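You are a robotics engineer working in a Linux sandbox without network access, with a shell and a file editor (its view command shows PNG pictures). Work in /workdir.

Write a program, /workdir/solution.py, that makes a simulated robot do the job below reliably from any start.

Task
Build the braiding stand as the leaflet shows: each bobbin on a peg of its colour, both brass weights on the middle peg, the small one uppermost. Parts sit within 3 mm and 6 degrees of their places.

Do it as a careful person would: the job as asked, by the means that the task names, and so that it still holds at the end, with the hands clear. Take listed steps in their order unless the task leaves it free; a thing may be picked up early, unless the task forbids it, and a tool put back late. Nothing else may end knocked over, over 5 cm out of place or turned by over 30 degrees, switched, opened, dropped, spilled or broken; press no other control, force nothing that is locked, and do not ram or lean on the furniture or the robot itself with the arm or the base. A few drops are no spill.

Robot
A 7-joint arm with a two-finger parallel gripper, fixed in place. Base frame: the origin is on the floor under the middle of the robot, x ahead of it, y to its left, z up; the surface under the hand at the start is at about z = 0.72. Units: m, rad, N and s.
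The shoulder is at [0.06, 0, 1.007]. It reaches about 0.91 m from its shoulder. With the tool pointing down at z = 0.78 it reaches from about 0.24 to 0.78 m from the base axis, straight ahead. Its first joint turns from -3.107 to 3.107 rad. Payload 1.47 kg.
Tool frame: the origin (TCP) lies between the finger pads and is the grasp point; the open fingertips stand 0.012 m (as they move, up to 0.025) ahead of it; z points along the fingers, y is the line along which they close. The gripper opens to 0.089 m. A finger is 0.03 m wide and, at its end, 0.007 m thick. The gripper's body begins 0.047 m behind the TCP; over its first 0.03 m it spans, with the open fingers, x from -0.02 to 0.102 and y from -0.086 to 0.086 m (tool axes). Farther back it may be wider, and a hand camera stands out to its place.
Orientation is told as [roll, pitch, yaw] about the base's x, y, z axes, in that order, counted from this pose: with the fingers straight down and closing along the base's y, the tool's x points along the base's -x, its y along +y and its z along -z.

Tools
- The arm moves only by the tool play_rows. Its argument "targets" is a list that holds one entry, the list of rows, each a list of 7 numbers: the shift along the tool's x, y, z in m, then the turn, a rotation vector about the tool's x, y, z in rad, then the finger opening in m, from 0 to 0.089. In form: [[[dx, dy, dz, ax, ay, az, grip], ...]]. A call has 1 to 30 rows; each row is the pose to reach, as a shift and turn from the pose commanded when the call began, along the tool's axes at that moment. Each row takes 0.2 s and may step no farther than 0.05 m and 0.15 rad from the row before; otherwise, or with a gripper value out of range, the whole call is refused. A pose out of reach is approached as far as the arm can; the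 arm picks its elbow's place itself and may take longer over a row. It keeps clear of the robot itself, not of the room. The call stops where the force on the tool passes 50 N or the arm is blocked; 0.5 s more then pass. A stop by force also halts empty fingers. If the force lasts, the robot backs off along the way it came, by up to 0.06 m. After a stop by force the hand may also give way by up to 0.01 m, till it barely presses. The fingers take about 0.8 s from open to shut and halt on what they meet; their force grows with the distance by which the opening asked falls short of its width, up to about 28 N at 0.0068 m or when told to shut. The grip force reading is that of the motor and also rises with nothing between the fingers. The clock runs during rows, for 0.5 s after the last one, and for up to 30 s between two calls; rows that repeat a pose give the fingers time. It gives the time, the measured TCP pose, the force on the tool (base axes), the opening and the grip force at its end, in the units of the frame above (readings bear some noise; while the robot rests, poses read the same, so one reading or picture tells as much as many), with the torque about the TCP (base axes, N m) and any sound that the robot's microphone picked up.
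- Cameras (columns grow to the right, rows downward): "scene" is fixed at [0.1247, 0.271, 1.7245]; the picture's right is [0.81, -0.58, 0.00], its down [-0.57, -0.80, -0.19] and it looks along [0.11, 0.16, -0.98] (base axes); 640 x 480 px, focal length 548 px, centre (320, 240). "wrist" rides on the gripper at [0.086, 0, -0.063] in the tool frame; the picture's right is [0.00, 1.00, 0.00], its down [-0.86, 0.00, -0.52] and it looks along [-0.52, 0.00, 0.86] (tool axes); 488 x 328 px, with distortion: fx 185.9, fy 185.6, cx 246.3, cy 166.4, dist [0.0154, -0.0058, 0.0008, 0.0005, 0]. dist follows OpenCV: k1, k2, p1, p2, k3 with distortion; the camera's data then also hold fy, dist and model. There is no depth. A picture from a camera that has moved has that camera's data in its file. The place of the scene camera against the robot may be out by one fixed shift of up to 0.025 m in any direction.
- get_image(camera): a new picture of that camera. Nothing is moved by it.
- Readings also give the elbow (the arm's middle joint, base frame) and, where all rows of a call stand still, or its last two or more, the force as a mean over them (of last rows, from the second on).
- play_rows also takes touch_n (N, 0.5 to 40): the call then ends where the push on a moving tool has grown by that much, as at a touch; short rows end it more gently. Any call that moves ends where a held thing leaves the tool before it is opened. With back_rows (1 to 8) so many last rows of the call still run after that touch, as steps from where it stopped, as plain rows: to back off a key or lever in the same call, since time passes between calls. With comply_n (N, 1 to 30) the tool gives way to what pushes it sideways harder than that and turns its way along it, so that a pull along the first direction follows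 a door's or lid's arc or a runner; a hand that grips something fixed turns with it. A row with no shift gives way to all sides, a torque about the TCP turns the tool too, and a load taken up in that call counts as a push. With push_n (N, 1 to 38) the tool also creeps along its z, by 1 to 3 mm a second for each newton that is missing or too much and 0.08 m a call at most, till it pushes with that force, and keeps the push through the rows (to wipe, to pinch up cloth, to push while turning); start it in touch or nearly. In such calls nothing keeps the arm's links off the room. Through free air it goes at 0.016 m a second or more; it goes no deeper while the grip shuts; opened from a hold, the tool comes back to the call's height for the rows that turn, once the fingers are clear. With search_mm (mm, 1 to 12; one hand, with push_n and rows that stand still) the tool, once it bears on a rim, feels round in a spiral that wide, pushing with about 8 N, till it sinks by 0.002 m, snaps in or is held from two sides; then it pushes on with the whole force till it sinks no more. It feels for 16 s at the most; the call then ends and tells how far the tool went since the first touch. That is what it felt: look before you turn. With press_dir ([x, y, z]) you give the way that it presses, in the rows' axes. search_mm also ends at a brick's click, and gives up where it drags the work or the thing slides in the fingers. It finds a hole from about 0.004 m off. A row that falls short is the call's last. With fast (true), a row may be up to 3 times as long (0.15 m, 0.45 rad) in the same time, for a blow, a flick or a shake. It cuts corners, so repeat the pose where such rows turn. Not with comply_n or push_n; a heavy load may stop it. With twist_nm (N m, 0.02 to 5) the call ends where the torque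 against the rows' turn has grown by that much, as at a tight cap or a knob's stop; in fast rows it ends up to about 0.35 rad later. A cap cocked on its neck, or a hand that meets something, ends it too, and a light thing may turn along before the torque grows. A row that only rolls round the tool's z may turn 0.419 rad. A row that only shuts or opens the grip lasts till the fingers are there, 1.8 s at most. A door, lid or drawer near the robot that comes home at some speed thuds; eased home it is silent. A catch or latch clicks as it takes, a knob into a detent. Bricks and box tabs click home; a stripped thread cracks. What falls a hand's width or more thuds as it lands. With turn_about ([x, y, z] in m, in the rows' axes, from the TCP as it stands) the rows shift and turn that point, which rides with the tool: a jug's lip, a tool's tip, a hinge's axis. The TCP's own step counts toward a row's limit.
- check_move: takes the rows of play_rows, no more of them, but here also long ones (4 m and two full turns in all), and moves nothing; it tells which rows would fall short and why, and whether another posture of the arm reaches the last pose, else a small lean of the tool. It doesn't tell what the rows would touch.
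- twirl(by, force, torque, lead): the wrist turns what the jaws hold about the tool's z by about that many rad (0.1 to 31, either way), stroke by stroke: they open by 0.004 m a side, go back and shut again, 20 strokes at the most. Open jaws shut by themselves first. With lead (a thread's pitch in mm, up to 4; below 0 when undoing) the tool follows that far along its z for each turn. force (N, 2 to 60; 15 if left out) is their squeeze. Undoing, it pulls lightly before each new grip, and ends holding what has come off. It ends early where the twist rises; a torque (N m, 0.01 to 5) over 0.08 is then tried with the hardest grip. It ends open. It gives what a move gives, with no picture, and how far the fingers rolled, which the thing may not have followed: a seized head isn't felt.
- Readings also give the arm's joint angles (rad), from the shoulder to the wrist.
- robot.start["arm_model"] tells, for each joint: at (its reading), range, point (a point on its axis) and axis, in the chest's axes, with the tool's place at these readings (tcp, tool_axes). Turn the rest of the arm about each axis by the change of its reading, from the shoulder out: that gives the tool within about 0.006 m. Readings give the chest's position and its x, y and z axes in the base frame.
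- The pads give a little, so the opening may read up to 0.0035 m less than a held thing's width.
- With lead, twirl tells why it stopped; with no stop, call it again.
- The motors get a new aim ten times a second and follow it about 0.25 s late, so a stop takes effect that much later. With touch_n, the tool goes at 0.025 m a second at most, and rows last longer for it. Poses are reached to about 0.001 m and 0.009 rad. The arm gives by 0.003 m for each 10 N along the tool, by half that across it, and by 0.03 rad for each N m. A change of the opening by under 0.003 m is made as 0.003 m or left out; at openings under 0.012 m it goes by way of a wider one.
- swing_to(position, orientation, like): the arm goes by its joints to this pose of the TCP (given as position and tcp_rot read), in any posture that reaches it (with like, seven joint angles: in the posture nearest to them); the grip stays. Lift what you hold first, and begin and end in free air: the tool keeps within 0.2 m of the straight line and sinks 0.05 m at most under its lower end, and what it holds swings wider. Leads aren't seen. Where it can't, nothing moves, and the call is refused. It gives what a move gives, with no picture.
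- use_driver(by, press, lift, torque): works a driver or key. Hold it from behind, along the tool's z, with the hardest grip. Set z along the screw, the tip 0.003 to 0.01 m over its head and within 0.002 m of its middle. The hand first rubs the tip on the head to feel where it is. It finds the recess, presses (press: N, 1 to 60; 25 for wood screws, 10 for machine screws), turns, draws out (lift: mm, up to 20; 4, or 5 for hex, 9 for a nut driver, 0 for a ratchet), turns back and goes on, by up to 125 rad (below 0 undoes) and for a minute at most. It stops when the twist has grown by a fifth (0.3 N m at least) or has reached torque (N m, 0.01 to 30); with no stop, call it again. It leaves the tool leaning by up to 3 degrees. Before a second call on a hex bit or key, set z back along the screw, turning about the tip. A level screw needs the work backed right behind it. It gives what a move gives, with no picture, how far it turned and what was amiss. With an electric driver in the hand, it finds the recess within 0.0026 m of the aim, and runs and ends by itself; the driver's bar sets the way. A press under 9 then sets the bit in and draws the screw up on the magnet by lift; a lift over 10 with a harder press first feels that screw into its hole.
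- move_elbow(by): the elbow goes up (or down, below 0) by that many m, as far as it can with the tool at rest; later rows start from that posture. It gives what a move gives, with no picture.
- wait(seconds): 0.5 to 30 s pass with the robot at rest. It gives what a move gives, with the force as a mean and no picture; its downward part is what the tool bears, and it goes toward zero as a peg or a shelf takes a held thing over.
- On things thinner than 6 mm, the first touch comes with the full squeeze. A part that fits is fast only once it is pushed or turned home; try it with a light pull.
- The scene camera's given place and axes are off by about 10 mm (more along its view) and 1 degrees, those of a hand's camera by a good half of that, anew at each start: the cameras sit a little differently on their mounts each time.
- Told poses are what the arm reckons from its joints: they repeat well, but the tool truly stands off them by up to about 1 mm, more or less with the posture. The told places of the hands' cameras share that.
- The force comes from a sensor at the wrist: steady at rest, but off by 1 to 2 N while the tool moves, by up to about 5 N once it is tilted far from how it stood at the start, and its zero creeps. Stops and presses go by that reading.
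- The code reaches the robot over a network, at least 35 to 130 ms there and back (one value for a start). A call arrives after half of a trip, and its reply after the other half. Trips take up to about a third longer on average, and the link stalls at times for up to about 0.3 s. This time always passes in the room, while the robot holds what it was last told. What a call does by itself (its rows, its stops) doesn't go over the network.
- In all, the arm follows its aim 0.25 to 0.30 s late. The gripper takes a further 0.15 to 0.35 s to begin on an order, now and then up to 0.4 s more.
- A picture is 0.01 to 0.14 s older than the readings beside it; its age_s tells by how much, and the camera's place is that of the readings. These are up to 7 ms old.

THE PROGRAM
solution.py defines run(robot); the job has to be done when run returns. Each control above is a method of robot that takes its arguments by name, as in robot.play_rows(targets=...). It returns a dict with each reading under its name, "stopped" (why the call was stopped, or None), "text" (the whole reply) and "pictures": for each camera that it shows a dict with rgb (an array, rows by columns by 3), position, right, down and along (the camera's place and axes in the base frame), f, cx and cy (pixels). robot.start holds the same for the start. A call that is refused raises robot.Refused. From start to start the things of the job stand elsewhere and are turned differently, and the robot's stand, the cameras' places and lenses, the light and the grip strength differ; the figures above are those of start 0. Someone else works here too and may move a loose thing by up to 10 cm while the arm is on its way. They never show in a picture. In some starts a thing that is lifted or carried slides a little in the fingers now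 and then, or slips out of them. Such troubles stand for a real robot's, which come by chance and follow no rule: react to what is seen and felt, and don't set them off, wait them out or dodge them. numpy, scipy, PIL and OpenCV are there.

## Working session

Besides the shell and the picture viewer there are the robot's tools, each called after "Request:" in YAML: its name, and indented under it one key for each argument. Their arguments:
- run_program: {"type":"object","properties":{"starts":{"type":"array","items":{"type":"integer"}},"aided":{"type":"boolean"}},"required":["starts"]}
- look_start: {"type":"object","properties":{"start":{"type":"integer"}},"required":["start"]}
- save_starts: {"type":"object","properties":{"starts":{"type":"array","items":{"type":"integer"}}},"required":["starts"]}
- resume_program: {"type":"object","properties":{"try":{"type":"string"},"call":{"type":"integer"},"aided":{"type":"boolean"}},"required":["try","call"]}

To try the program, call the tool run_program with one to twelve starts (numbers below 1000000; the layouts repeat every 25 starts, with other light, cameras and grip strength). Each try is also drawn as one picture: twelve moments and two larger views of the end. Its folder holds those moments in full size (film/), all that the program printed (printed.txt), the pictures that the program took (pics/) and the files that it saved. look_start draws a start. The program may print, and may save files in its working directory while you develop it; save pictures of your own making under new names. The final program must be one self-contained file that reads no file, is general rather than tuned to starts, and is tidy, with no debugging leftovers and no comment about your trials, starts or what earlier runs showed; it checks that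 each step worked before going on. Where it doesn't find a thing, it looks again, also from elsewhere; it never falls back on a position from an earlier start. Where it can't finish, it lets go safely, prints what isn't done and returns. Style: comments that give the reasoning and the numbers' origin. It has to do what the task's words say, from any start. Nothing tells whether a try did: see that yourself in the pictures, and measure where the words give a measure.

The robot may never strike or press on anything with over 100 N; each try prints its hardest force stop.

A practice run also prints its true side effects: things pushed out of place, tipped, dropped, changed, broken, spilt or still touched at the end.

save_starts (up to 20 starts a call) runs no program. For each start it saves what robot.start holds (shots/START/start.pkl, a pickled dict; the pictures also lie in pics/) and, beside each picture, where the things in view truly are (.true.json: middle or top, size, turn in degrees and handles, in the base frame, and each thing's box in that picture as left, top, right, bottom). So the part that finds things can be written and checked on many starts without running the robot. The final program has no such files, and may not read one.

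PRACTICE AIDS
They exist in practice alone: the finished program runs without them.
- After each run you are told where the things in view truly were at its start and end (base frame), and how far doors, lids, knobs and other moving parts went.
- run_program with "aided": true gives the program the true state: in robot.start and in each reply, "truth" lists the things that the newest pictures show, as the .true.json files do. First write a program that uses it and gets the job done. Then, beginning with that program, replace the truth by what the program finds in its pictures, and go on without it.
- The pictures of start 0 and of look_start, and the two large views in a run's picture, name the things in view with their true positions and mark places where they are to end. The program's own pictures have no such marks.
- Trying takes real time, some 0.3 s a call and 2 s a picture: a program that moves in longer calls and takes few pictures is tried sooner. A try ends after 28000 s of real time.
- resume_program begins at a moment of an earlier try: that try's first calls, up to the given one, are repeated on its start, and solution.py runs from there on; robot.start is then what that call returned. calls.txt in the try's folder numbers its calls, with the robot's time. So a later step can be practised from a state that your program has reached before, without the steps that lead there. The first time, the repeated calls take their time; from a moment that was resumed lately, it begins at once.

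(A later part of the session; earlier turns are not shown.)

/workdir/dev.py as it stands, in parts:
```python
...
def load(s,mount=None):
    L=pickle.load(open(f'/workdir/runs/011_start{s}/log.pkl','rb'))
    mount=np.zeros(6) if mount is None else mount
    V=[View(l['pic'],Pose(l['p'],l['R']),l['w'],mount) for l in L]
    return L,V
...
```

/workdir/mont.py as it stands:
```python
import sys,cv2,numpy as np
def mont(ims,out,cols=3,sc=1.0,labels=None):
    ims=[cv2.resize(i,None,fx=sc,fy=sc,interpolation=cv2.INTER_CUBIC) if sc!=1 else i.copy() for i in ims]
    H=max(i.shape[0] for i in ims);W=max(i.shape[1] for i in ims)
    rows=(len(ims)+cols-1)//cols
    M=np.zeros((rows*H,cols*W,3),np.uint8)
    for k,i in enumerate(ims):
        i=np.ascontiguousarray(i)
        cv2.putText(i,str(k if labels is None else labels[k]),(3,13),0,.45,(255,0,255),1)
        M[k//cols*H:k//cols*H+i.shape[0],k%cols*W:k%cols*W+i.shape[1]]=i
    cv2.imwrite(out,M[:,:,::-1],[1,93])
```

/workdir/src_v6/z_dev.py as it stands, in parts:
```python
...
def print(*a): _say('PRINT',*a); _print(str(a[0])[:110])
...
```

Request:
run_program:
  starts: [137,138,139,140,141,142,143,144,145,146,147,149]

```text
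start 137: the program ran to its end; ended at 463 s after 277 calls; force stops 0; side effects: none; picture: runs/036_start137/film.png
truly, at the start (base frame, m): braiding stand base middle [0.378, 0.447, 0.747], turned 47.0 degrees; large counterweight middle [0.468, 0.213, 0.726], turned -130.0 degrees; small counterweight middle [0.528, 0.186, 0.726], turned 178.0 degrees; red braiding bobbin middle [0.488, 0.066, 0.738], turned 140.0 degrees; red braiding bobbin middle [0.322, 0.261, 0.738], turned 53.0 degrees; yellow braiding bobbin middle [0.524, 0.36, 0.738], turned 14.0 degrees; yellow braiding bobbin middle [0.653, 0.231, 0.738], turned 153.0 degrees; blue braiding bobbin middle [0.515, 0.269, 0.738], turned -130.0 degrees; blue braiding bobbin middle [0.621, 0.288, 0.738], turned 74.0 degrees; green braiding bobbin middle [0.603, 0.378, 0.738], turned -88.0 degrees; green braiding bobbin middle [0.355, 0.198, 0.738], turned -126.0 degrees; braiding stand leg middle [0.26, 0.663, 0.821], turned -39.0 degrees; braiding stand leg middle [0.298, 0.71, 0.821], turned -39.0 degrees; braiding stand leg middle [0.312, 0.62, 0.821], turned -39.0 degrees; braiding stand leg middle [0.35, 0.667, 0.821], turned -39.0 degrees; braiding stand top middle [0.121, 0.566, 0.743], turned -113.0 degrees
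truly, at the end (base frame, m): braiding stand base middle [0.378, 0.447, 0.747], turned 47.0 degrees; red braiding bobbin middle [0.455, 0.416, 0.762], turned 155.0 degrees; red braiding bobbin middle [0.415, 0.372, 0.762], turned -9.0 degrees; yellow braiding bobbin middle [0.453, 0.483, 0.762], turned 51.0 degrees; yellow braiding bobbin middle [0.409, 0.524, 0.762], turned -139.0 degrees; blue braiding bobbin middle [0.341, 0.522, 0.762], turned -160.0 degrees; blue braiding bobbin middle [0.301, 0.478, 0.762], turned 161.0 degrees; green braiding bobbin middle [0.303, 0.41, 0.762], turned -119.0 degrees; green braiding bobbin middle [0.347, 0.369, 0.762], turned 132.0 degrees; braiding stand leg middle [0.319, 0.445, 0.819], turned -62.0 degrees; braiding stand leg middle [0.376, 0.506, 0.819], turned -62.0 degrees; braiding stand leg middle [0.38, 0.387, 0.819], turned -62.0 degrees; braiding stand leg middle [0.438, 0.449, 0.819], turned -73.0 degrees; braiding stand top middle [0.378, 0.447, 0.903], turned -133.0 degrees; leg block middle [0.305, 0.665, 0.733], turned -39.0 degrees; rest block middle [0.143, 0.532, 0.727], turned -60.0 degrees
The stand is built.

start 138: the program ran to its end; ended at 629 s after 338 calls; force stops 0; side effects: none; picture: runs/036_start138/film.png
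truly, at the start (base frame, m): braiding stand base middle [0.467, -0.055, 0.747], turned -87.0 degrees; large counterweight middle [0.277, 0.061, 0.726], turned 173.0 degrees; small counterweight middle [0.258, -0.06, 0.726], turned 172.0 degrees; red braiding bobbin middle [0.433, -0.37, 0.738], turned 150.0 degrees; red braiding bobbin middle [0.324, -0.082, 0.738], turned 8.0 degrees; yellow braiding bobbin middle [0.586, -0.292, 0.738], turned -47.0 degrees; yellow braiding bobbin middle [0.57, -0.215, 0.738], turned -136.0 degrees; blue braiding bobbin middle [0.667, -0.383, 0.738], turned 5.0 degrees; blue braiding bobbin middle [0.428, -0.217, 0.738], turned -174.0 degrees; green braiding bobbin middle [0.367, -0.27, 0.738], turned -117.0 degrees; green braiding bobbin middle [0.327, -0.398, 0.738], turned 91.0 degrees; braiding stand leg middle [0.557, 0.202, 0.821], turned -110.0 degrees; braiding stand leg middle [0.613, 0.182, 0.821], turned -110.0 degrees; braiding stand leg middle [0.534, 0.139, 0.821], turned -110.0 degrees; braiding stand leg middle [0.59, 0.118, 0.821], turned -110.0 degrees; braiding stand top middle [0.38, 0.225, 0.743], turned -85.0 degrees
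truly, at the end (base frame, m): braiding stand base middle [0.467, -0.055, 0.747], turned -87.0 degrees; large counterweight middle [0.467, -0.055, 0.75], turned -131.0 degrees; small counterweight middle [0.467, -0.055, 0.763], turned -145.0 degrees; red braiding bobbin middle [0.388, -0.029, 0.762], turned -88.0 degrees; red braiding bobbin middle [0.391, -0.089, 0.762], turned -109.0 degrees; yellow braiding bobbin middle [0.441, -0.135, 0.762], turned -53.0 degrees; yellow braiding bobbin middle [0.501, -0.132, 0.762], turned -83.0 degrees; blue braiding bobbin middle [0.543, -0.022, 0.762], turned -12.0 degrees; blue braiding bobbin middle [0.546, -0.082, 0.762], turned -3.0 degrees; green braiding bobbin middle [0.433, 0.021, 0.762], turned -74.0 degrees; green braiding bobbin middle [0.493, 0.024, 0.762], turned 155.0 degrees; braiding stand leg middle [0.423, -0.015, 0.819], turned -127.0 degrees; braiding stand leg middle [0.507, -0.012, 0.819], turned -127.0 degrees; braiding stand leg middle [0.427, -0.099, 0.819], turned -147.0 degrees; braiding stand leg middle [0.511, -0.095, 0.819], turned -127.0 degrees; braiding stand top middle [0.467, -0.055, 0.903], turned -177.0 degrees
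Looking again: the large weight is not where it was
Looking again: stopped in row 8: the held thing left the tool
The stand is built.

start 139: the program ran to its end; ended at 463 s after 278 calls; force stops 0; side effects: none; picture: runs/036_start139/film.png
truly, at the start (base frame, m): braiding stand base middle [0.367, 0.368, 0.747], turned -49.0 degrees; large counterweight middle [0.192, 0.286, 0.726], turned 111.0 degrees; small counterweight middle [0.455, 0.23, 0.726], turned 85.0 degrees; red braiding bobbin middle [0.434, 0.146, 0.738], turned 171.0 degrees; red braiding bobbin middle [0.327, 0.178, 0.738], turned -148.0 degrees; yellow braiding bobbin middle [0.643, 0.118, 0.738], turned -92.0 degrees; yellow braiding bobbin middle [0.491, 0.474, 0.738], turned 83.0 degrees; blue braiding bobbin middle [0.595, 0.345, 0.738], turned -136.0 degrees; blue braiding bobbin middle [0.529, 0.241, 0.738], turned 11.0 degrees; green braiding bobbin middle [0.549, 0.048, 0.738], turned 116.0 degrees; green braiding bobbin middle [0.511, -0.025, 0.738], turned -1.0 degrees; braiding stand leg middle [0.261, 0.575, 0.821], turned -48.0 degrees; braiding stand leg middle [0.305, 0.616, 0.821], turned -48.0 degrees; braiding stand leg middle [0.306, 0.525, 0.821], turned -48.0 degrees; braiding stand leg middle [0.351, 0.565, 0.821], turned -48.0 degrees; braiding stand top middle [0.148, 0.511, 0.743], turned -136.0 degrees
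truly, at the end (base frame, m): braiding stand base middle [0.367, 0.368, 0.747], turned -49.0 degrees; red braiding bobbin middle [0.288, 0.339, 0.762], turned -59.0 degrees; red braiding bobbin middle [0.328, 0.294, 0.762], turned 88.0 degrees; yellow braiding bobbin middle [0.441, 0.329, 0.762], turned -73.0 degrees; yellow braiding bobbin middle [0.396, 0.29, 0.762], turned 44.0 degrees; blue braiding bobbin middle [0.406, 0.442, 0.762], turned -166.0 degrees; blue braiding bobbin middle [0.445, 0.396, 0.762], turned 121.0 degrees; green braiding bobbin middle [0.338, 0.446, 0.762], turned 88.0 degrees; green braiding bobbin middle [0.293, 0.407, 0.762], turned 99.0 degrees; braiding stand leg middle [0.308, 0.372, 0.819], turned -77.0 degrees; braiding stand leg middle [0.371, 0.427, 0.819], turned -77.0 degrees; braiding stand leg middle [0.363, 0.309, 0.819], turned -67.0 degrees; braiding stand leg middle [0.426, 0.364, 0.819], turned -77.0 degrees; braiding stand top middle [0.367, 0.368, 0.903], turned -139.0 degrees; leg block middle [0.306, 0.57, 0.733], turned -48.0 degrees; leaflet middle [0.606, 0.591, 0.853], turned -44.0 degrees
The stand is built.

start 140: the program ran to its end; ended at 624 s after 333 calls; force stops 0; side effects: none; picture: runs/036_start140/film.png
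truly, at the start (base frame, m): braiding stand base middle [0.445, 0.117, 0.747], turned -93.0 degrees; large counterweight middle [0.471, 0.344, 0.726], turned -55.0 degrees; small counterweight middle [0.274, 0.156, 0.726], turned -6.0 degrees; red braiding bobbin middle [0.54, -0.123, 0.738], turned -50.0 degrees; red braiding bobbin middle [0.291, -0.139, 0.738], turned 168.0 degrees; yellow braiding bobbin middle [0.366, -0.045, 0.738], turned 120.0 degrees; yellow braiding bobbin middle [0.295, -0.026, 0.738], turned -20.0 degrees; blue braiding bobbin middle [0.61, -0.08, 0.738], turned 105.0 degrees; blue braiding bobbin middle [0.446, -0.149, 0.738], turned -113.0 degrees; green braiding bobbin middle [0.357, -0.155, 0.738], turned 12.0 degrees; green braiding bobbin middle [0.443, -0.058, 0.738], turned 108.0 degrees; braiding stand leg middle [0.557, 0.341, 0.821], turned -88.0 degrees; braiding stand leg middle [0.617, 0.343, 0.821], turned -88.0 degrees; braiding stand leg middle [0.559, 0.273, 0.821], turned -88.0 degrees; braiding stand leg middle [0.619, 0.275, 0.821], turned -88.0 degrees; braiding stand top middle [0.323, 0.388, 0.742], turned -136.0 degrees
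truly, at the end (base frame, m): braiding stand base middle [0.445, 0.117, 0.747], turned -93.0 degrees; red braiding bobbin middle [0.368, 0.152, 0.762], turned -103.0 degrees; red braiding bobbin middle [0.366, 0.092, 0.762], turned -6.0 degrees; yellow braiding bobbin middle [0.47, 0.038, 0.762], turned 47.0 degrees; yellow braiding bobbin middle [0.41, 0.042, 0.762], turned 46.0 degrees; blue braiding bobbin middle [0.524, 0.143, 0.762], turned 131.0 degrees; blue braiding bobbin middle [0.521, 0.083, 0.762], turned 23.0 degrees; green braiding bobbin middle [0.479, 0.193, 0.762], turned -21.0 degrees; green braiding bobbin middle [0.419, 0.197, 0.762], turned 109.0 degrees; braiding stand leg middle [0.405, 0.162, 0.819], turned -76.0 degrees; braiding stand leg middle [0.489, 0.157, 0.819], turned -122.0 degrees; braiding stand leg middle [0.4, 0.078, 0.819], turned -97.0 degrees; braiding stand leg middle [0.484, 0.073, 0.819], turned -117.0 degrees; braiding stand top middle [0.445, 0.118, 0.903], turned 177.0 degrees; leg block middle [0.588, 0.308, 0.733], turned -88.0 degrees; rest block middle [0.332, 0.335, 0.727], turned -104.0 degrees
Looking again: stopped in row 5: the held thing left the tool
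The stand is built.

start 141: the program ran to its end; ended at 478 s after 286 calls; force stops 0; side effects: none; picture: runs/036_start141/film.png
truly, at the start (base frame, m): braiding stand base middle [0.534, -0.027, 0.747], turned -84.0 degrees; large counterweight middle [0.509, 0.311, 0.726], turned 4.0 degrees; small counterweight middle [0.408, -0.235, 0.726], turned -99.0 degrees; red braiding bobbin middle [0.567, -0.234, 0.738], turned 111.0 degrees; red braiding bobbin middle [0.495, -0.284, 0.738], turned -35.0 degrees; yellow braiding bobbin middle [0.473, -0.18, 0.738], turned 10.0 degrees; yellow braiding bobbin middle [0.32, -0.013, 0.738], turned 77.0 degrees; blue braiding bobbin middle [0.623, -0.311, 0.738], turned -60.0 degrees; blue braiding bobbin middle [0.281, -0.142, 0.738], turned 99.0 degrees; green braiding bobbin middle [0.662, -0.252, 0.738], turned -13.0 degrees; green braiding bobbin middle [0.344, -0.274, 0.738], turned 174.0 degrees; braiding stand leg middle [0.51, 0.232, 0.821], turned -85.0 degrees; braiding stand leg middle [0.57, 0.238, 0.821], turned -85.0 degrees; braiding stand leg middle [0.517, 0.164, 0.821], turned -85.0 degrees; braiding stand leg middle [0.576, 0.17, 0.821], turned -85.0 degrees; braiding stand top middle [0.338, 0.246, 0.74], turned 36.0 degrees
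truly, at the end (base frame, m): braiding stand base middle [0.534, -0.027, 0.747], turned -84.0 degrees; red braiding bobbin middle [0.46, -0.066, 0.762], turned -38.0 degrees; yellow braiding bobbin middle [0.513, -0.108, 0.762], turned 164.0 degrees; blue braiding bobbin middle [0.609, 0.011, 0.762], turned -84.0 degrees; blue braiding bobbin middle [0.615, -0.048, 0.762], turned -26.0 degrees; green braiding bobbin middle [0.496, 0.048, 0.762], turned 93.0 degrees; green braiding bobbin middle [0.556, 0.054, 0.762], turned -100.0 degrees; braiding stand leg middle [0.488, 0.01, 0.819], turned -109.0 degrees; braiding stand leg middle [0.572, 0.019, 0.819], turned -98.0 degrees; braiding stand leg middle [0.497, -0.073, 0.819], turned -119.0 degrees; braiding stand leg middle [0.581, -0.064, 0.819], turned -118.0 degrees; braiding stand top middle [0.535, -0.027, 0.903], turned -84.0 degrees; leaflet middle [0.777, 0.051, 0.853], turned -91.0 degrees; leg block middle [0.543, 0.201, 0.733], turned -85.0 degrees; rest block middle [0.374, 0.189, 0.727], turned -114.0 degrees
The stand is built.

start 142: the program ran to its end; ended at 564 s after 304 calls; force stops 0; side effects: none; picture: runs/036_start142/film.png
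truly, at the start (base frame, m): braiding stand base middle [0.356, 0.409, 0.747], turned -66.0 degrees; large counterweight middle [0.187, 0.274, 0.726], turned 127.0 degrees; small counterweight middle [0.168, 0.345, 0.726], turned 92.0 degrees; red braiding bobbin middle [0.747, 0.332, 0.738], turned 145.0 degrees; red braiding bobbin middle [0.378, 0.148, 0.738], turned -58.0 degrees; yellow braiding bobbin middle [0.256, 0.225, 0.738], turned -84.0 degrees; yellow braiding bobbin middle [0.562, 0.314, 0.738], turned 119.0 degrees; blue braiding bobbin middle [0.499, 0.253, 0.738], turned 77.0 degrees; blue braiding bobbin middle [0.471, 0.164, 0.738], turned 90.0 degrees; green braiding bobbin middle [0.682, 0.299, 0.738], turned -92.0 degrees; green braiding bobbin middle [0.505, 0.057, 0.738], turned -107.0 degrees; braiding stand leg middle [0.195, 0.649, 0.821], turned -55.0 degrees; braiding stand leg middle [0.244, 0.683, 0.821], turned -55.0 degrees; braiding stand leg middle [0.233, 0.593, 0.821], turned -55.0 degrees; braiding stand leg middle [0.283, 0.628, 0.821], turned -55.0 degrees; braiding stand top middle [0.081, 0.519, 0.739], turned -58.0 degrees
truly, at the end (base frame, m): braiding stand base middle [0.356, 0.409, 0.747], turned -66.0 degrees; red braiding bobbin middle [0.272, 0.405, 0.762], turned -141.0 degrees; red braiding bobbin middle [0.297, 0.35, 0.762], turned 105.0 degrees; yellow braiding bobbin middle [0.415, 0.35, 0.762], turned -31.0 degrees; yellow braiding bobbin middle [0.36, 0.325, 0.762], turned 63.0 degrees; blue braiding bobbin middle [0.415, 0.468, 0.762], turned 171.0 degrees; blue braiding bobbin middle [0.439, 0.412, 0.762], turned 113.0 degrees; green braiding bobbin middle [0.297, 0.468, 0.762], turned -28.0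 degrees; green braiding bobbin middle [0.352, 0.492, 0.762], turned -11.0 degrees; braiding stand leg middle [0.377, 0.464, 0.819], turned -51.0 degrees; braiding stand leg middle [0.301, 0.43, 0.819], turned -52.0 degrees; braiding stand leg middle [0.411, 0.387, 0.819], turned -81.0 degrees; braiding stand leg middle [0.334, 0.353, 0.819], turned -71.0 degrees; braiding stand top middle [0.356, 0.409, 0.903], turned -156.0 degrees; leaflet middle [0.555, 0.621, 0.853], turned -53.0 degrees; rest block middle [0.137, 0.471, 0.727], turned -35.0 degrees
Looking again: the bobbin is not where it was
The stand is built.

start 143: the program ran to its end; ended at 479 s after 273 calls; force stops 0; side effects: none; picture: runs/036_start143/film.png
truly, at the start (base frame, m): braiding stand base middle [0.428, 0.393, 0.747], turned -45.0 degrees; large counterweight middle [0.558, 0.478, 0.726], turned 26.0 degrees; small counterweight middle [0.326, 0.218, 0.726], turned 154.0 degrees; red braiding bobbin middle [0.509, 0.125, 0.738], turned -138.0 degrees; red braiding bobbin middle [0.726, 0.311, 0.738], turned -64.0 degrees; yellow braiding bobbin middle [0.442, 0.185, 0.738], turned 167.0 degrees; yellow braiding bobbin middle [0.491, 0.023, 0.738], turned 163.0 degrees; blue braiding bobbin middle [0.365, 0.175, 0.738], turned 120.0 degrees; blue braiding bobbin middle [0.642, 0.26, 0.738], turned 156.0 degrees; green braiding bobbin middle [0.544, 0.074, 0.738], turned 73.0 degrees; green braiding bobbin middle [0.7, 0.197, 0.738], turned -171.0 degrees; braiding stand leg middle [0.245, 0.637, 0.821], turned -53.0 degrees; braiding stand leg middle [0.293, 0.673, 0.821], turned -53.0 degrees; braiding stand leg middle [0.287, 0.583, 0.821], turned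 -53.0 degrees; braiding stand leg middle [0.334, 0.619, 0.821], turned -53.0 degrees; braiding stand top middle [0.155, 0.497, 0.739], turned -82.0 degrees
truly, at the end (base frame, m): braiding stand base middle [0.428, 0.393, 0.747], turned -45.0 degrees; red braiding bobbin middle [0.394, 0.317, 0.762], turned 128.0 degrees; red braiding bobbin middle [0.352, 0.359, 0.762], turned -89.0 degrees; yellow braiding bobbin middle [0.462, 0.317, 0.762], turned -148.0 degrees; blue braiding bobbin middle [0.504, 0.427, 0.762], turned -95.0 degrees; blue braiding bobbin middle [0.462, 0.469, 0.762], turned 141.0 degrees; green braiding bobbin middle [0.394, 0.469, 0.762], turned 167.0 degrees; green braiding bobbin middle [0.351, 0.426, 0.762], turned -75.0 degrees; braiding stand leg middle [0.368, 0.393, 0.819], turned -77.0 degrees; braiding stand leg middle [0.428, 0.452, 0.819], turned -78.0 degrees; braiding stand leg middle [0.428, 0.333, 0.819], turned -78.0 degrees; braiding stand leg middle [0.487, 0.393, 0.819], turned -77.0 degrees; braiding stand top middle [0.427, 0.393, 0.903], turned -135.0 degrees; rest block middle [0.231, 0.492, 0.727], turned -14.0 degrees; leg block middle [0.29, 0.628, 0.733], turned -53.0 degrees; leaflet middle [0.615, 0.643, 0.853], turned -50.0 degrees
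The stand is built.

start 144: the program ran to its end; ended at 1633 s after 433 calls; force stops 0; side effects: none; picture: runs/036_start144/film.png
truly, at the start (base frame, m): braiding stand base middle [0.48, -0.025, 0.747], turned -90.0 degrees; large counterweight middle [0.31, -0.144, 0.726], turned 164.0 degrees; small counterweight middle [0.405, 0.118, 0.726], turned 161.0 degrees; red braiding bobbin middle [0.309, -0.417, 0.738], turned -110.0 degrees; red braiding bobbin middle [0.388, -0.331, 0.738], turned -53.0 degrees; yellow braiding bobbin middle [0.425, -0.183, 0.738], turned 112.0 degrees; yellow braiding bobbin middle [0.621, -0.331, 0.738], turned -83.0 degrees; blue braiding bobbin middle [0.287, 0.005, 0.738], turned 114.0 degrees; blue braiding bobbin middle [0.484, -0.209, 0.738], turned 8.0 degrees; green braiding bobbin middle [0.599, -0.172, 0.738], turned 67.0 degrees; green braiding bobbin middle [0.459, -0.268, 0.738], turned -7.0 degrees; braiding stand leg middle [0.562, 0.226, 0.821], turned -105.0 degrees; braiding stand leg middle [0.62, 0.211, 0.821], turned -105.0 degrees; braiding stand leg middle [0.545, 0.161, 0.821], turned -105.0 degrees; braiding stand leg middle [0.603, 0.145, 0.821], turned -105.0 degrees; braiding stand top middle [0.364, 0.269, 0.743], turned 176.0 degrees
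truly, at the end (base frame, m): braiding stand base middle [0.48, -0.025, 0.747], turned -90.0 degrees; large counterweight middle [0.48, -0.025, 0.75], turned 174.0 degrees; small counterweight middle [0.369, 0.133, 0.735], turned 138.0 degrees; red braiding bobbin middle [0.309, -0.417, 0.738], turned -110.0 degrees; red braiding bobbin middle [0.388, -0.331, 0.738], turned -53.0 degrees; yellow braiding bobbin middle [0.425, -0.183, 0.738], turned 112.0 degrees; yellow braiding bobbin middle [0.621, -0.331, 0.738], turned -83.0 degrees; blue braiding bobbin middle [0.287, 0.005, 0.738], turned 114.0 degrees; blue braiding bobbin middle [0.484, -0.209, 0.738], turned 8.0 degrees; green braiding bobbin middle [0.599, -0.172, 0.738], turned 67.0 degrees; green braiding bobbin middle [0.459, -0.268, 0.738], turned -7.0 degrees; braiding stand leg middle [0.562, 0.226, 0.821], turned -105.0 degrees; braiding stand leg middle [0.62, 0.211, 0.821], turned -105.0 degrees; braiding stand leg middle [0.545, 0.161, 0.821], turned -105.0 degrees; braiding stand leg middle [0.603, 0.145, 0.821], turned -105.0 degrees; braiding stand top middle [0.364, 0.269, 0.743], turned 176.0 degrees
Looking again: stopped in row 9: the held thing left the tool
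Looking again: no small weight is in sight
Looking again: no small weight is in sight
Looking again: no small weight is in sight
Looking again: no small weight is in sight
Looking again: no small weight is in sight
Looking again: no small weight is in sight
Looking again: no small weight is in sight
Looking again: no small weight is in sight
Looking again: no small weight is in sight
Looking again: no small weight is in sight
Looking again: no small weight is in sight
Not fitted: 1 x small weight, 8 x bobbin, 4 x leg, 1 x top

start 145: the program ran to its end; ended at 597 s after 341 calls; force stops 0; side effects: none; picture: runs/036_start145/film.png
truly, at the start (base frame, m): braiding stand base middle [0.448, 0.038, 0.747], turned -91.0 degrees; large counterweight middle [0.467, 0.234, 0.726], turned 113.0 degrees; small counterweight middle [0.284, -0.076, 0.726], turned 55.0 degrees; red braiding bobbin middle [0.411, -0.167, 0.738], turned -23.0 degrees; red braiding bobbin middle [0.284, -0.015, 0.738], turned 71.0 degrees; yellow braiding bobbin middle [0.299, -0.179, 0.738], turned 131.0 degrees; yellow braiding bobbin middle [0.295, 0.054, 0.738], turned 120.0 degrees; blue braiding bobbin middle [0.511, -0.297, 0.738], turned -145.0 degrees; blue braiding bobbin middle [0.39, -0.272, 0.738], turned 173.0 degrees; green braiding bobbin middle [0.598, -0.165, 0.738], turned 79.0 degrees; green braiding bobbin middle [0.607, -0.042, 0.738], turned -46.0 degrees; braiding stand leg middle [0.54, 0.261, 0.821], turned -78.0 degrees; braiding stand leg middle [0.599, 0.273, 0.821], turned -78.0 degrees; braiding stand leg middle [0.554, 0.195, 0.821], turned -78.0 degrees; braiding stand leg middle [0.613, 0.207, 0.821], turned -78.0 degrees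; braiding stand top middle [0.294, 0.291, 0.74], turned -72.0 degrees
truly, at the end (base frame, m): braiding stand base middle [0.448, 0.038, 0.747], turned -91.0 degrees; large counterweight middle [0.448, 0.038, 0.75], turned 93.0 degrees; small counterweight middle [0.448, 0.038, 0.763], turned 7.0 degrees; red braiding bobbin middle [0.371, 0.069, 0.762], turned 116.0 degrees; red braiding bobbin middle [0.37, 0.01, 0.762], turned 111.0 degrees; yellow braiding bobbin middle [0.477, -0.04, 0.762], turned 150.0 degrees; yellow braiding bobbin middle [0.417, -0.039, 0.762], turned -141.0 degrees; blue braiding bobbin middle [0.527, 0.066, 0.762], turned -106.0 degrees; blue braiding bobbin middle [0.526, 0.006, 0.762], turned -138.0 degrees; green braiding bobbin middle [0.42, 0.117, 0.762], turned -159.0 degrees; green braiding bobbin middle [0.48, 0.115, 0.762], turned -6.0 degrees; braiding stand leg middle [0.407, 0.081, 0.819], turned -109.0 degrees; braiding stand leg middle [0.491, 0.079, 0.819], turned -109.0 degrees; braiding stand leg middle [0.406, -0.003, 0.819], turned -89.0 degrees; braiding stand leg middle [0.49, -0.005, 0.819], turned -109.0 degrees; braiding stand top middle [0.449, 0.038, 0.903], turned 179.0 degrees
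Looking again: the base is not where it was
The stand is built.

start 146: the program ran to its end; ended at 731 s after 383 calls; force stops 0; side effects: none; picture: runs/036_start146/film.png
truly, at the start (base frame, m): braiding stand base middle [0.338, 0.465, 0.747], turned 59.0 degrees; large counterweight middle [0.12, 0.396, 0.726], turned -96.0 degrees; small counterweight middle [0.391, 0.286, 0.726], turned -22.0 degrees; red braiding bobbin middle [0.453, 0.267, 0.738], turned 34.0 degrees; red braiding bobbin middle [0.426, 0.209, 0.738], turned 143.0 degrees; yellow braiding bobbin middle [0.54, 0.235, 0.738], turned 102.0 degrees; yellow braiding bobbin middle [0.636, 0.396, 0.738], turned 18.0 degrees; blue braiding bobbin middle [0.477, 0.375, 0.738], turned 21.0 degrees; blue braiding bobbin middle [0.559, 0.348, 0.738], turned 116.0 degrees; green braiding bobbin middle [0.492, 0.097, 0.738], turned -172.0 degrees; green braiding bobbin middle [0.615, 0.318, 0.738], turned -87.0 degrees; braiding stand leg middle [0.219, 0.717, 0.821], turned -58.0 degrees; braiding stand leg middle [0.27, 0.749, 0.821], turned -58.0 degrees; braiding stand leg middle [0.256, 0.66, 0.821], turned -58.0 degrees; braiding stand leg middle [0.306, 0.692, 0.821], turned -58.0 degrees; braiding stand top middle [0.088, 0.614, 0.74], turned 151.0 degrees
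truly, at the end (base frame, m): braiding stand base middle [0.338, 0.465, 0.747], turned 59.0 degrees; red braiding bobbin middle [0.42, 0.451, 0.762], turned 34.0 degrees; red braiding bobbin middle [0.389, 0.399, 0.762], turned 113.0 degrees; yellow braiding bobbin middle [0.403, 0.516, 0.762], turned -129.0 degrees; yellow braiding bobbin middle [0.352, 0.548, 0.762], turned 24.0 degrees; blue braiding bobbin middle [0.255, 0.48, 0.762], turned -146.0 degrees; green braiding bobbin middle [0.323, 0.383, 0.762], turned 107.0 degrees; green braiding bobbin middle [0.272, 0.414, 0.762], turned -58.0 degrees; braiding stand leg middle [0.395, 0.48, 0.819], turned -69.0 degrees; braiding stand leg middle [0.323, 0.523, 0.819], turned -68.0 degrees; braiding stand leg middle [0.352, 0.408, 0.819], turned -69.0 degrees; braiding stand leg middle [0.28, 0.451, 0.819], turned -68.0 degrees; braiding stand top middle [0.338, 0.465, 0.903], turned 59.0 degrees; leaflet middle [0.594, 0.653, 0.853], turned -43.0 degrees; rest block middle [0.13, 0.565, 0.727], turned -63.0 degrees; leg block middle [0.263, 0.705, 0.733], turned -58.0 degrees
Looking again: the large weight doesn't sit in its place
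Looking again: stopped in row 4: the held thing left the tool
Looking again: stopped in row 4: the held thing left the tool
Looking again: stopped in row 4: the held thing left the tool
The stand is built.

start 147: the program ran to its end; ended at 484 s after 297 calls; force stops 0; side effects: none; picture: runs/036_start147/film.png
truly, at the start (base frame, m): braiding stand base middle [0.412, 0.318, 0.747], turned -42.0 degrees; large counterweight middle [0.275, 0.23, 0.726], turned 163.0 degrees; small counterweight middle [0.574, 0.357, 0.726], turned -26.0 degrees; red braiding bobbin middle [0.534, 0.202, 0.738], turned -122.0 degrees; red braiding bobbin middle [0.669, 0.188, 0.738], turned 146.0 degrees; yellow braiding bobbin middle [0.615, 0.297, 0.738], turned 140.0 degrees; yellow braiding bobbin middle [0.494, 0.16, 0.738], turned -162.0 degrees; blue braiding bobbin middle [0.733, 0.139, 0.738], turned -15.0 degrees; blue braiding bobbin middle [0.645, 0.131, 0.738], turned -169.0 degrees; green braiding bobbin middle [0.631, 0.051, 0.738], turned -171.0 degrees; green braiding bobbin middle [0.453, 0.063, 0.738], turned -66.0 degrees; braiding stand leg middle [0.283, 0.547, 0.821], turned -49.0 degrees; braiding stand leg middle [0.328, 0.586, 0.821], turned -49.0 degrees; braiding stand leg middle [0.327, 0.496, 0.821], turned -49.0 degrees; braiding stand leg middle [0.373, 0.535, 0.821], turned -49.0 degrees; braiding stand top middle [0.157, 0.422, 0.743], turned -146.0 degrees
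truly, at the end (base frame, m): braiding stand base middle [0.412, 0.318, 0.747], turned -42.0 degrees; red braiding bobbin middle [0.382, 0.241, 0.762], turned 145.0 degrees; red braiding bobbin middle [0.337, 0.281, 0.762], turned 94.0 degrees; yellow braiding bobbin middle [0.45, 0.244, 0.762], turned 128.0 degrees; blue braiding bobbin middle [0.442, 0.396, 0.762], turned 2.0 degrees; blue braiding bobbin middle [0.487, 0.355, 0.762], turned 119.0 degrees; green braiding bobbin middle [0.375, 0.393, 0.762], turned -123.0 degrees; green braiding bobbin middle [0.334, 0.348, 0.762], turned 52.0 degrees; braiding stand leg middle [0.353, 0.316, 0.819], turned -71.0 degrees; braiding stand leg middle [0.409, 0.378, 0.819], turned -71.0 degrees; braiding stand leg middle [0.415, 0.259, 0.819], turned -71.0 degrees; braiding stand leg middle [0.471, 0.321, 0.819], turned -81.0 degrees; braiding stand top middle [0.412, 0.318, 0.903], turned 138.0 degrees; leg block middle [0.328, 0.541, 0.733], turned -49.0 degrees; rest block middle [0.182, 0.43, 0.727], turned -33.0 degrees; leaflet middle [0.659, 0.495, 0.853], turned -42.0 degrees
The stand is built.

start 149: the program ran to its end; ended at 573 s after 320 calls; force stops 0; side effects: none; picture: runs/036_start149/film.png
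truly, at the start (base frame, m): braiding stand base middle [0.434, 0.47, 0.747], turned -48.0 degrees; large counterweight middle [0.357, 0.262, 0.726], turned -94.0 degrees; small counterweight middle [0.433, 0.197, 0.726], turned 87.0 degrees; red braiding bobbin middle [0.601, 0.331, 0.738], turned -154.0 degrees; red braiding bobbin middle [0.256, 0.36, 0.738], turned 73.0 degrees; yellow braiding bobbin middle [0.54, 0.298, 0.738], turned 141.0 degrees; yellow braiding bobbin middle [0.535, 0.21, 0.738], turned 85.0 degrees; blue braiding bobbin middle [0.621, 0.245, 0.738], turned 25.0 degrees; blue braiding bobbin middle [0.766, 0.492, 0.738], turned 54.0 degrees; green braiding bobbin middle [0.59, 0.155, 0.738], turned -96.0 degrees; green braiding bobbin middle [0.481, 0.242, 0.738], turned 142.0 degrees; braiding stand leg middle [0.273, 0.667, 0.821], turned -33.0 degrees; braiding stand leg middle [0.306, 0.717, 0.821], turned -33.0 degrees; braiding stand leg middle [0.33, 0.63, 0.821], turned -33.0 degrees; braiding stand leg middle [0.363, 0.68, 0.821], turned -33.0 degrees; braiding stand top middle [0.189, 0.547, 0.743], turned 46.0 degrees
truly, at the end (base frame, m): braiding stand base middle [0.434, 0.47, 0.747], turned -48.0 degrees; red braiding bobbin middle [0.356, 0.441, 0.762], turned 177.0 degrees; red braiding bobbin middle [0.396, 0.395, 0.762], turned 25.0 degrees; yellow braiding bobbin middle [0.508, 0.432, 0.762], turned -158.0 degrees; yellow braiding bobbin middle [0.463, 0.392, 0.762], turned 117.0 degrees; blue braiding bobbin middle [0.512, 0.5, 0.762], turned 136.0 degrees; blue braiding bobbin middle [0.472, 0.544, 0.762], turned 169.0 degrees; green braiding bobbin middle [0.359, 0.508, 0.762], turned -62.0 degrees; green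 braiding bobbin middle [0.404, 0.548, 0.762], turned -145.0 degrees; braiding stand leg middle [0.374, 0.473, 0.819], turned -61.0 degrees; braiding stand leg middle [0.437, 0.529, 0.819], turned -61.0 degrees; braiding stand leg middle [0.43, 0.41, 0.819], turned -51.0 degrees; braiding stand leg middle [0.493, 0.467, 0.819], turned -61.0 degrees; braiding stand top middle [0.434, 0.47, 0.903], turned 42.0 degrees; leaflet middle [0.573, 0.754, 0.853], turned -53.0 degrees; rest block middle [0.208, 0.526, 0.727], turned -60.0 degrees
Looking again: stopped in row 7: the held thing left the tool
The stand is built.
```

```bash
cd /workdir
python - <<'EOF'
from mont import mont
import glob,json,numpy as np
from PIL import Image
ims=[];labs=[]
for s in (144,145):
    fs=sorted(glob.glob(f'runs/036_start{s}/pics/*_wrist.png'))
    P=[json.load(open(f[:-3]+'json')) for f in fs]
    down=[i for i,p in enumerate(P) if p['along'][2]<-.9995 and p['position'][2]>1.1]
    k=[i for i in down if i>12][0]; print(s,k)
    for i in ((k+1,k+2,k+8) if s==144 else (k-3,k-2,k-1)): ims.append(np.asarray(Image.open(fs[i]).convert('RGB'))); labs.append(f'{s}:'+fs[i].split('/')[-1][:3])
mont(ims,'v/a.jpg',3,1,labs)
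EOF
```

```text
144 18
145 30
```

View /workdir/v/a.jpg

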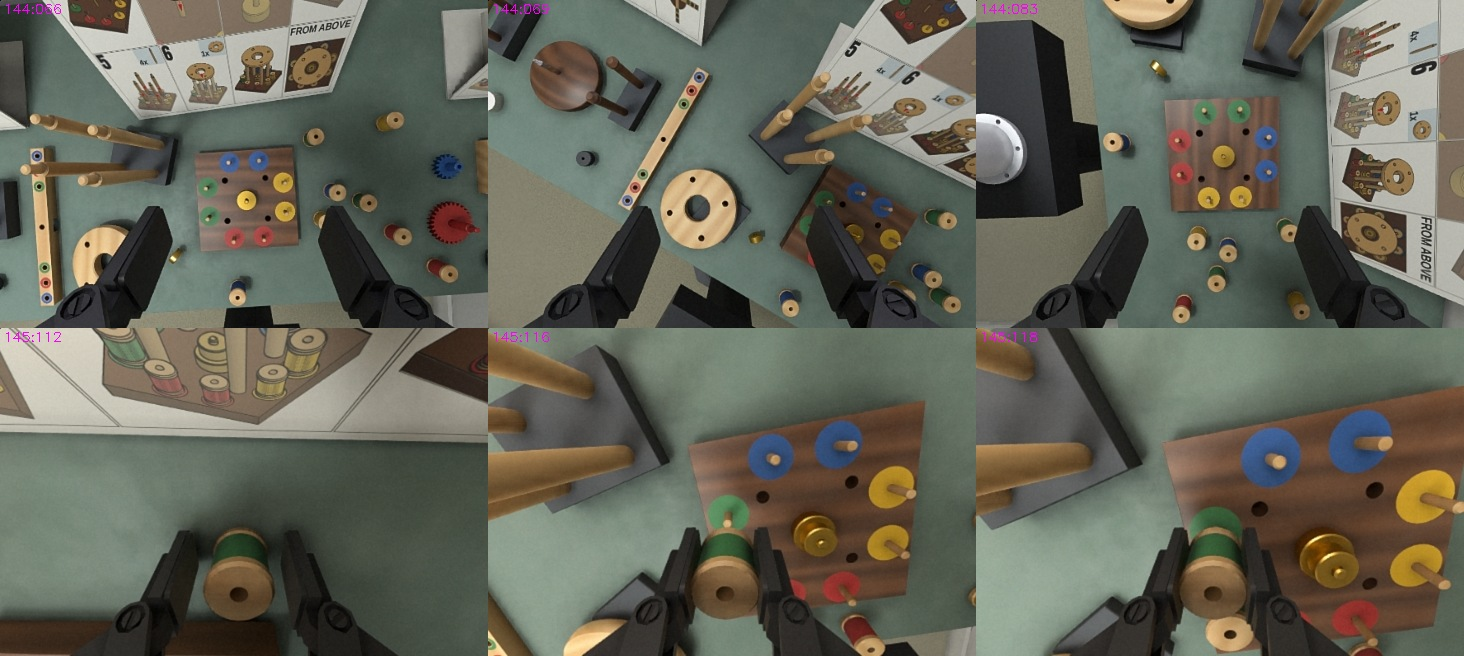

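```bash
cd /workdir && wc -l src/*.py solution.py && cat src/a_head.py src/b_shapes.py
```

```text
    96 src/a_head.py
   158 src/b_shapes.py
   226 src/c2_find.py
   164 src/c_view.py
    26 src/collect.py
   195 src/d_arm.py
   298 src/e_scene.py
   500 src/f_job.py
    62 src/z_dev.py
    24 src/z_inject.py
    17 src/z_look.py
    12 src/z_slide.py
  1637 solution.py
  3415 total
"""Build the braiding stand as its leaflet shows.

Order (leaflet): large weight, small weight, eight bobbins, four legs, top.

Everything is found with the wrist camera.  The base is a known pattern, so it
also serves to calibrate that camera's mount.  Each part is measured once more
in the fingers, right over its place, so that errors of the camera and of the
arm cancel; the last millimetre is felt along the chamfer of the fit.
Lengths are in m, angles in rad, forces in N, all in the robot's base frame.
"""
import itertools
from collections import Counter
from contextlib import suppress
from dataclasses import dataclass, replace

import cv2
import numpy as np
from scipy.spatial.transform import Rotation

UP = np.array([0.0, 0.0, 1.0])
TABLE = 0.72  # height of the table, from the robot's description


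class Trouble(Exception):
    """A step did not work as planned."""


class OutOfReach(Trouble):
    """A row fell short of its pose."""


# ------------------------------------------------------------------ geometry

def turn(vector):
    return Rotation.from_rotvec(vector).as_matrix()


def turn_between(a, b):
    """Rotation vector (base axes) that takes the axes a to the axes b."""
    return Rotation.from_matrix(b @ a.T).as_rotvec()


def wrap(angle):
    return (angle + np.pi) % (2 * np.pi) - np.pi


def level(angle):
    """The level unit vector of that compass angle."""
    return np.array([np.cos(angle), np.sin(angle), 0.0])


def compass(vector):
    return np.arctan2(vector[1], vector[0])


def angle_between(a, b):
    return float(np.arctan2(np.linalg.norm(np.cross(a, b)), a @ b))


def apart(a, b):
    """Distance between two points as seen from above."""
    return float(np.hypot(a[0] - b[0], a[1] - b[1]))


def at_height(point, z):
    return np.array([point[0], point[1], z])


class Pose:
    """A place p and axes R (as columns); a @ b is b, given in a's frame."""

    def __init__(self, p, R=np.eye(3)):
        self.p, self.R = np.array(p, float), np.array(R, float)

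    def __matmul__(self, other):
        return Pose(self.p + self.R @ other.p, self.R @ other.R)

    def inverse(self):
        return Pose(-self.R.T @ self.p, self.R.T)

    def out(self, points):
        return np.asarray(points) @ self.R.T + self.p

    def into(self, points):
        return (np.asarray(points) - self.p) @ self.R

    def shifted(self, by):
        return Pose(self.p + by, self.R)

    def nudged(self, step):
        """Shifted by step[:3] and turned by step[3:], both in its own axes."""
        return self @ Pose(step[:3], turn(step[3:]))

    def lean(self):
        """Angle of its z axis from the vertical."""
        return float(np.arccos(np.clip(self.R[2, 2], -1, 1)))


# -------------------------------------------------------------------- shapes
# A shape has its origin in the middle of its underside.  It gives its outline
# as seen from an eye (points and tangents, for the fit to a picture) and the
# distance of points from it (for hidden edges and for the hand's clearance).

def circle(radius, z, count, centre=(0.0, 0.0)):
    angle = (np.arange(count) + 0.5) * 2 * np.pi / count
    out = np.column_stack([np.cos(angle), np.sin(angle), np.zeros(count)])
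    return at_height(centre, z) + radius * out, np.cross(UP, out)


def segment(a, b, count):
    along = np.subtract(b, a)
    points = a + along * (np.arange(count)[:, None] + 0.5) / count
    return points, np.tile(along / np.linalg.norm(along), (count, 1))


def joined(curves):
    return tuple(np.vstack(part) for part in zip(*curves))


class Turned:
    """A turned part, the same either way up.

    `half` is its profile, as (radius, height), from the underside to the middle.
    The rims numbered in `sharp` also show where both their faces are in sight.
    """

    def __init__(self, name, height, half, holes=(), sharp=()):
        self.name, self.height, self.holes = name, height, holes
        self.profile = np.array(half + [(r, height - z) for r, z in reversed(half)])
        self.radius = self.profile[:, 0].max()
        self.half = np.array([self.radius, self.radius, height / 2])
        sides = np.diff(self.profile, axis=0)
        sides /= np.linalg.norm(sides, axis=1, keepdims=True)
        self.normals = np.vstack([(0, -1), sides[:, ::-1] * [1, -1], (0, 1)])
        below, above = self.normals[:-1].T, self.normals[1:].T
        self.corners = below[0] * above[1] < below[1] * above[0]  # the hollow ones
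        for rim in sharp:
            self.corners[[rim, -1 - rim]] = True

    def outline(self, eye):
        curves = [circle(r, self.height, 16 if r < 0.01 else 32, at) for at, r in self.holes]
        for (radius, z), corner, below, above in zip(self.profile, self.corners, self.normals, self.normals[1:]):
            # A rim shows where just one of its two faces is turned to the eye,
            # or both are and they meet in a corner.
            points, tangents = circle(radius, z, int(np.clip(2400 * radius, 16, 80)))
            sight = eye - points
            sight = np.column_stack([(sight * np.cross(tangents, UP)).sum(1), sight[:, 2]])
            faces = (sight @ below > 0).astype(int) + (sight @ above > 0)
            shows = (faces == 1) | ((faces == 2) & corner)
            curves.append((points[shows], tangents[shows]))
        for (radius, bottom), (next_radius, top) in zip(self.profile, self.profile[1:]):
            if radius == next_radius and np.hypot(*eye[:2]) > 2 * radius:
                for side in (-1, 1):
                    foot = radius * level(compass(eye) + side * np.arccos(radius / np.hypot(*eye[:2])))
                    curves.append(segment(foot + bottom * UP, foot + top * UP, int((top - bottom) / 0.006) + 1))
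        return joined(curves)

    def distance(self, points):
        z = points[..., 2]
        out = np.hypot(points[..., 0], points[..., 1]) - np.interp(z, *self.profile.T[::-1])
        return np.maximum(out, np.maximum(-z, z - self.height))


class Ring(Turned):
    """The stand's top: a disc with a wide middle hole, its edges chamfered, and four small holes."""

    def __init__(self, name, height, radius, bore, chamfer):
        super().__init__(name, height, [(radius - chamfer, 0), (radius, chamfer)],
                         [(at, SOCKET_RADIUS) for at in SOCKETS])
        self.bore, self.chamfer = bore, chamfer

    def outline(self, eye):
        return joined([super().outline(eye)]
                      + [circle(self.bore, z, 32) for z in (self.chamfer, self.height - self.chamfer)])

    def distance(self, points):
        return np.maximum(super().distance(points), self.bore - np.hypot(points[..., 0], points[..., 1]))


class Block:
    def __init__(self, name, length, width, height):
        self.name, self.height = name, height
        self.half = np.array([length, width, height]) / 2

    def distance(self, points):
        return (np.abs(points - self.half * UP) - self.half).max(-1)


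class Board(Block):
    """The stand's base; its outline is the pattern on its upper face.

    Of a disc with a bobbin on it, only a faint rim is left: the bobbin's hole stands in for it.
    """

    def __init__(self, bobbins=()):
        super().__init__("base", 0.204, 0.204, 0.024)
        self.bobbins = bobbins

    def outline(self, eye):
        corners = [self.half[0] * np.sqrt(2) * level(a) + self.height * UP for a in DIAGONALS]
        bare = [peg for peg in PEGS if all(apart(peg, at) > BORE for at in self.bobbins)]
        return joined([circle(DISC_RADIUS, self.height, 24, at) for at in bare]
                      + [circle(BORE, self.height + BOBBIN.height, 16, at) for at in self.bobbins]
                      + [circle(SOCKET_RADIUS, self.height, 16, at) for at in SOCKETS]
                      + [segment(corners[k - 1], corners[k], 24) for k in range(4)])


@dataclass(eq=False)
class Thing:
    shape: object
    pose: Pose
    colour: np.ndarray = None  # of a bobbin's thread
    pivot: tuple = (0.0, 0.0, 0.0)  # the point, in its own frame, that it would turn about

    def distance(self, points):
        return self.shape.distance(self.pose.into(points))

    def middle(self):
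        return self.pose.out(self.shape.half * UP)

    def lies(self):
        """Whether it has toppled; its x axis is then the upright one."""
        return self.pose.lean() > np.pi / 4

    def bounds(self):
        """The lowest and highest corner of an upright box round it."""
        half = np.abs(self.pose.R) @ self.shape.half
        return self.middle() - half, self.middle() + half

    def nudged(self, steps):
        """Places and axes after shifts steps[..., :3] and turns steps[..., 3:] in its own axes."""
        turns = turn(steps[..., 3:])
        return self.pose.out(steps[..., :3] + self.pivot - turns @ self.pivot), self.pose.R @ turns


# The kit's measures, taken from pictures of its parts.
DIAGONALS = np.pi / 4 + np.arange(4) * np.pi / 2
SOCKETS = [0.0594 * level(a) for a in DIAGONALS]  # the top's holes match them
PEGS = [0.0838 * level(k * np.pi / 2 + side * 0.3674) for k in range(4) for side in (-1, 1)]
DISC_RADIUS, SOCKET_RADIUS, BORE, TENON = 0.0205, 0.0063, 0.0042, 0.018
PEG_HEIGHT, MIDDLE_PEG_HEIGHT = 0.0215, 0.030  # over the base's face
BASE = Board()
LARGE = Turned("large weight", 0.013, [(0.0192, 0), (0.020, 0.0008)], [((0, 0), BORE)], sharp=[1])
SMALL = Turned("small weight", 0.013, [(0.0137, 0), (0.0145, 0.0008)], [((0, 0), BORE)], sharp=[1])
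BOBBIN = Turned("bobbin", 0.036, [(0.0155, 0), (0.017, 0.0015), (0.017, 0.005), (0.015, 0.005)],
                [((0, 0), BORE)], sharp=[1])
LEG_PROFILE = [(0.0046, 0), (0.006, 0.0018), (0.006, TENON), (0.0095, TENON)]
LEG = Turned("leg", 0.186, LEG_PROFILE)
NEAR_LEG = Turned("leg", LEG.height, LEG_PROFILE, sharp=[1, 3])  # as it looks in the fingers
TOP = Ring("top", 0.018, 0.080, 0.027, 0.002)
PEG = Turned("peg", PEG_HEIGHT, [(BORE, 0)])
MIDDLE_PEG = Turned("peg", MIDDLE_PEG_HEIGHT, [(BORE, 0)])
LEAFLET = Block("leaflet", 0.15, 0.42, 0.31)  # a tent card; its face leans back
LEAFLET_LEAN = 0.5
```

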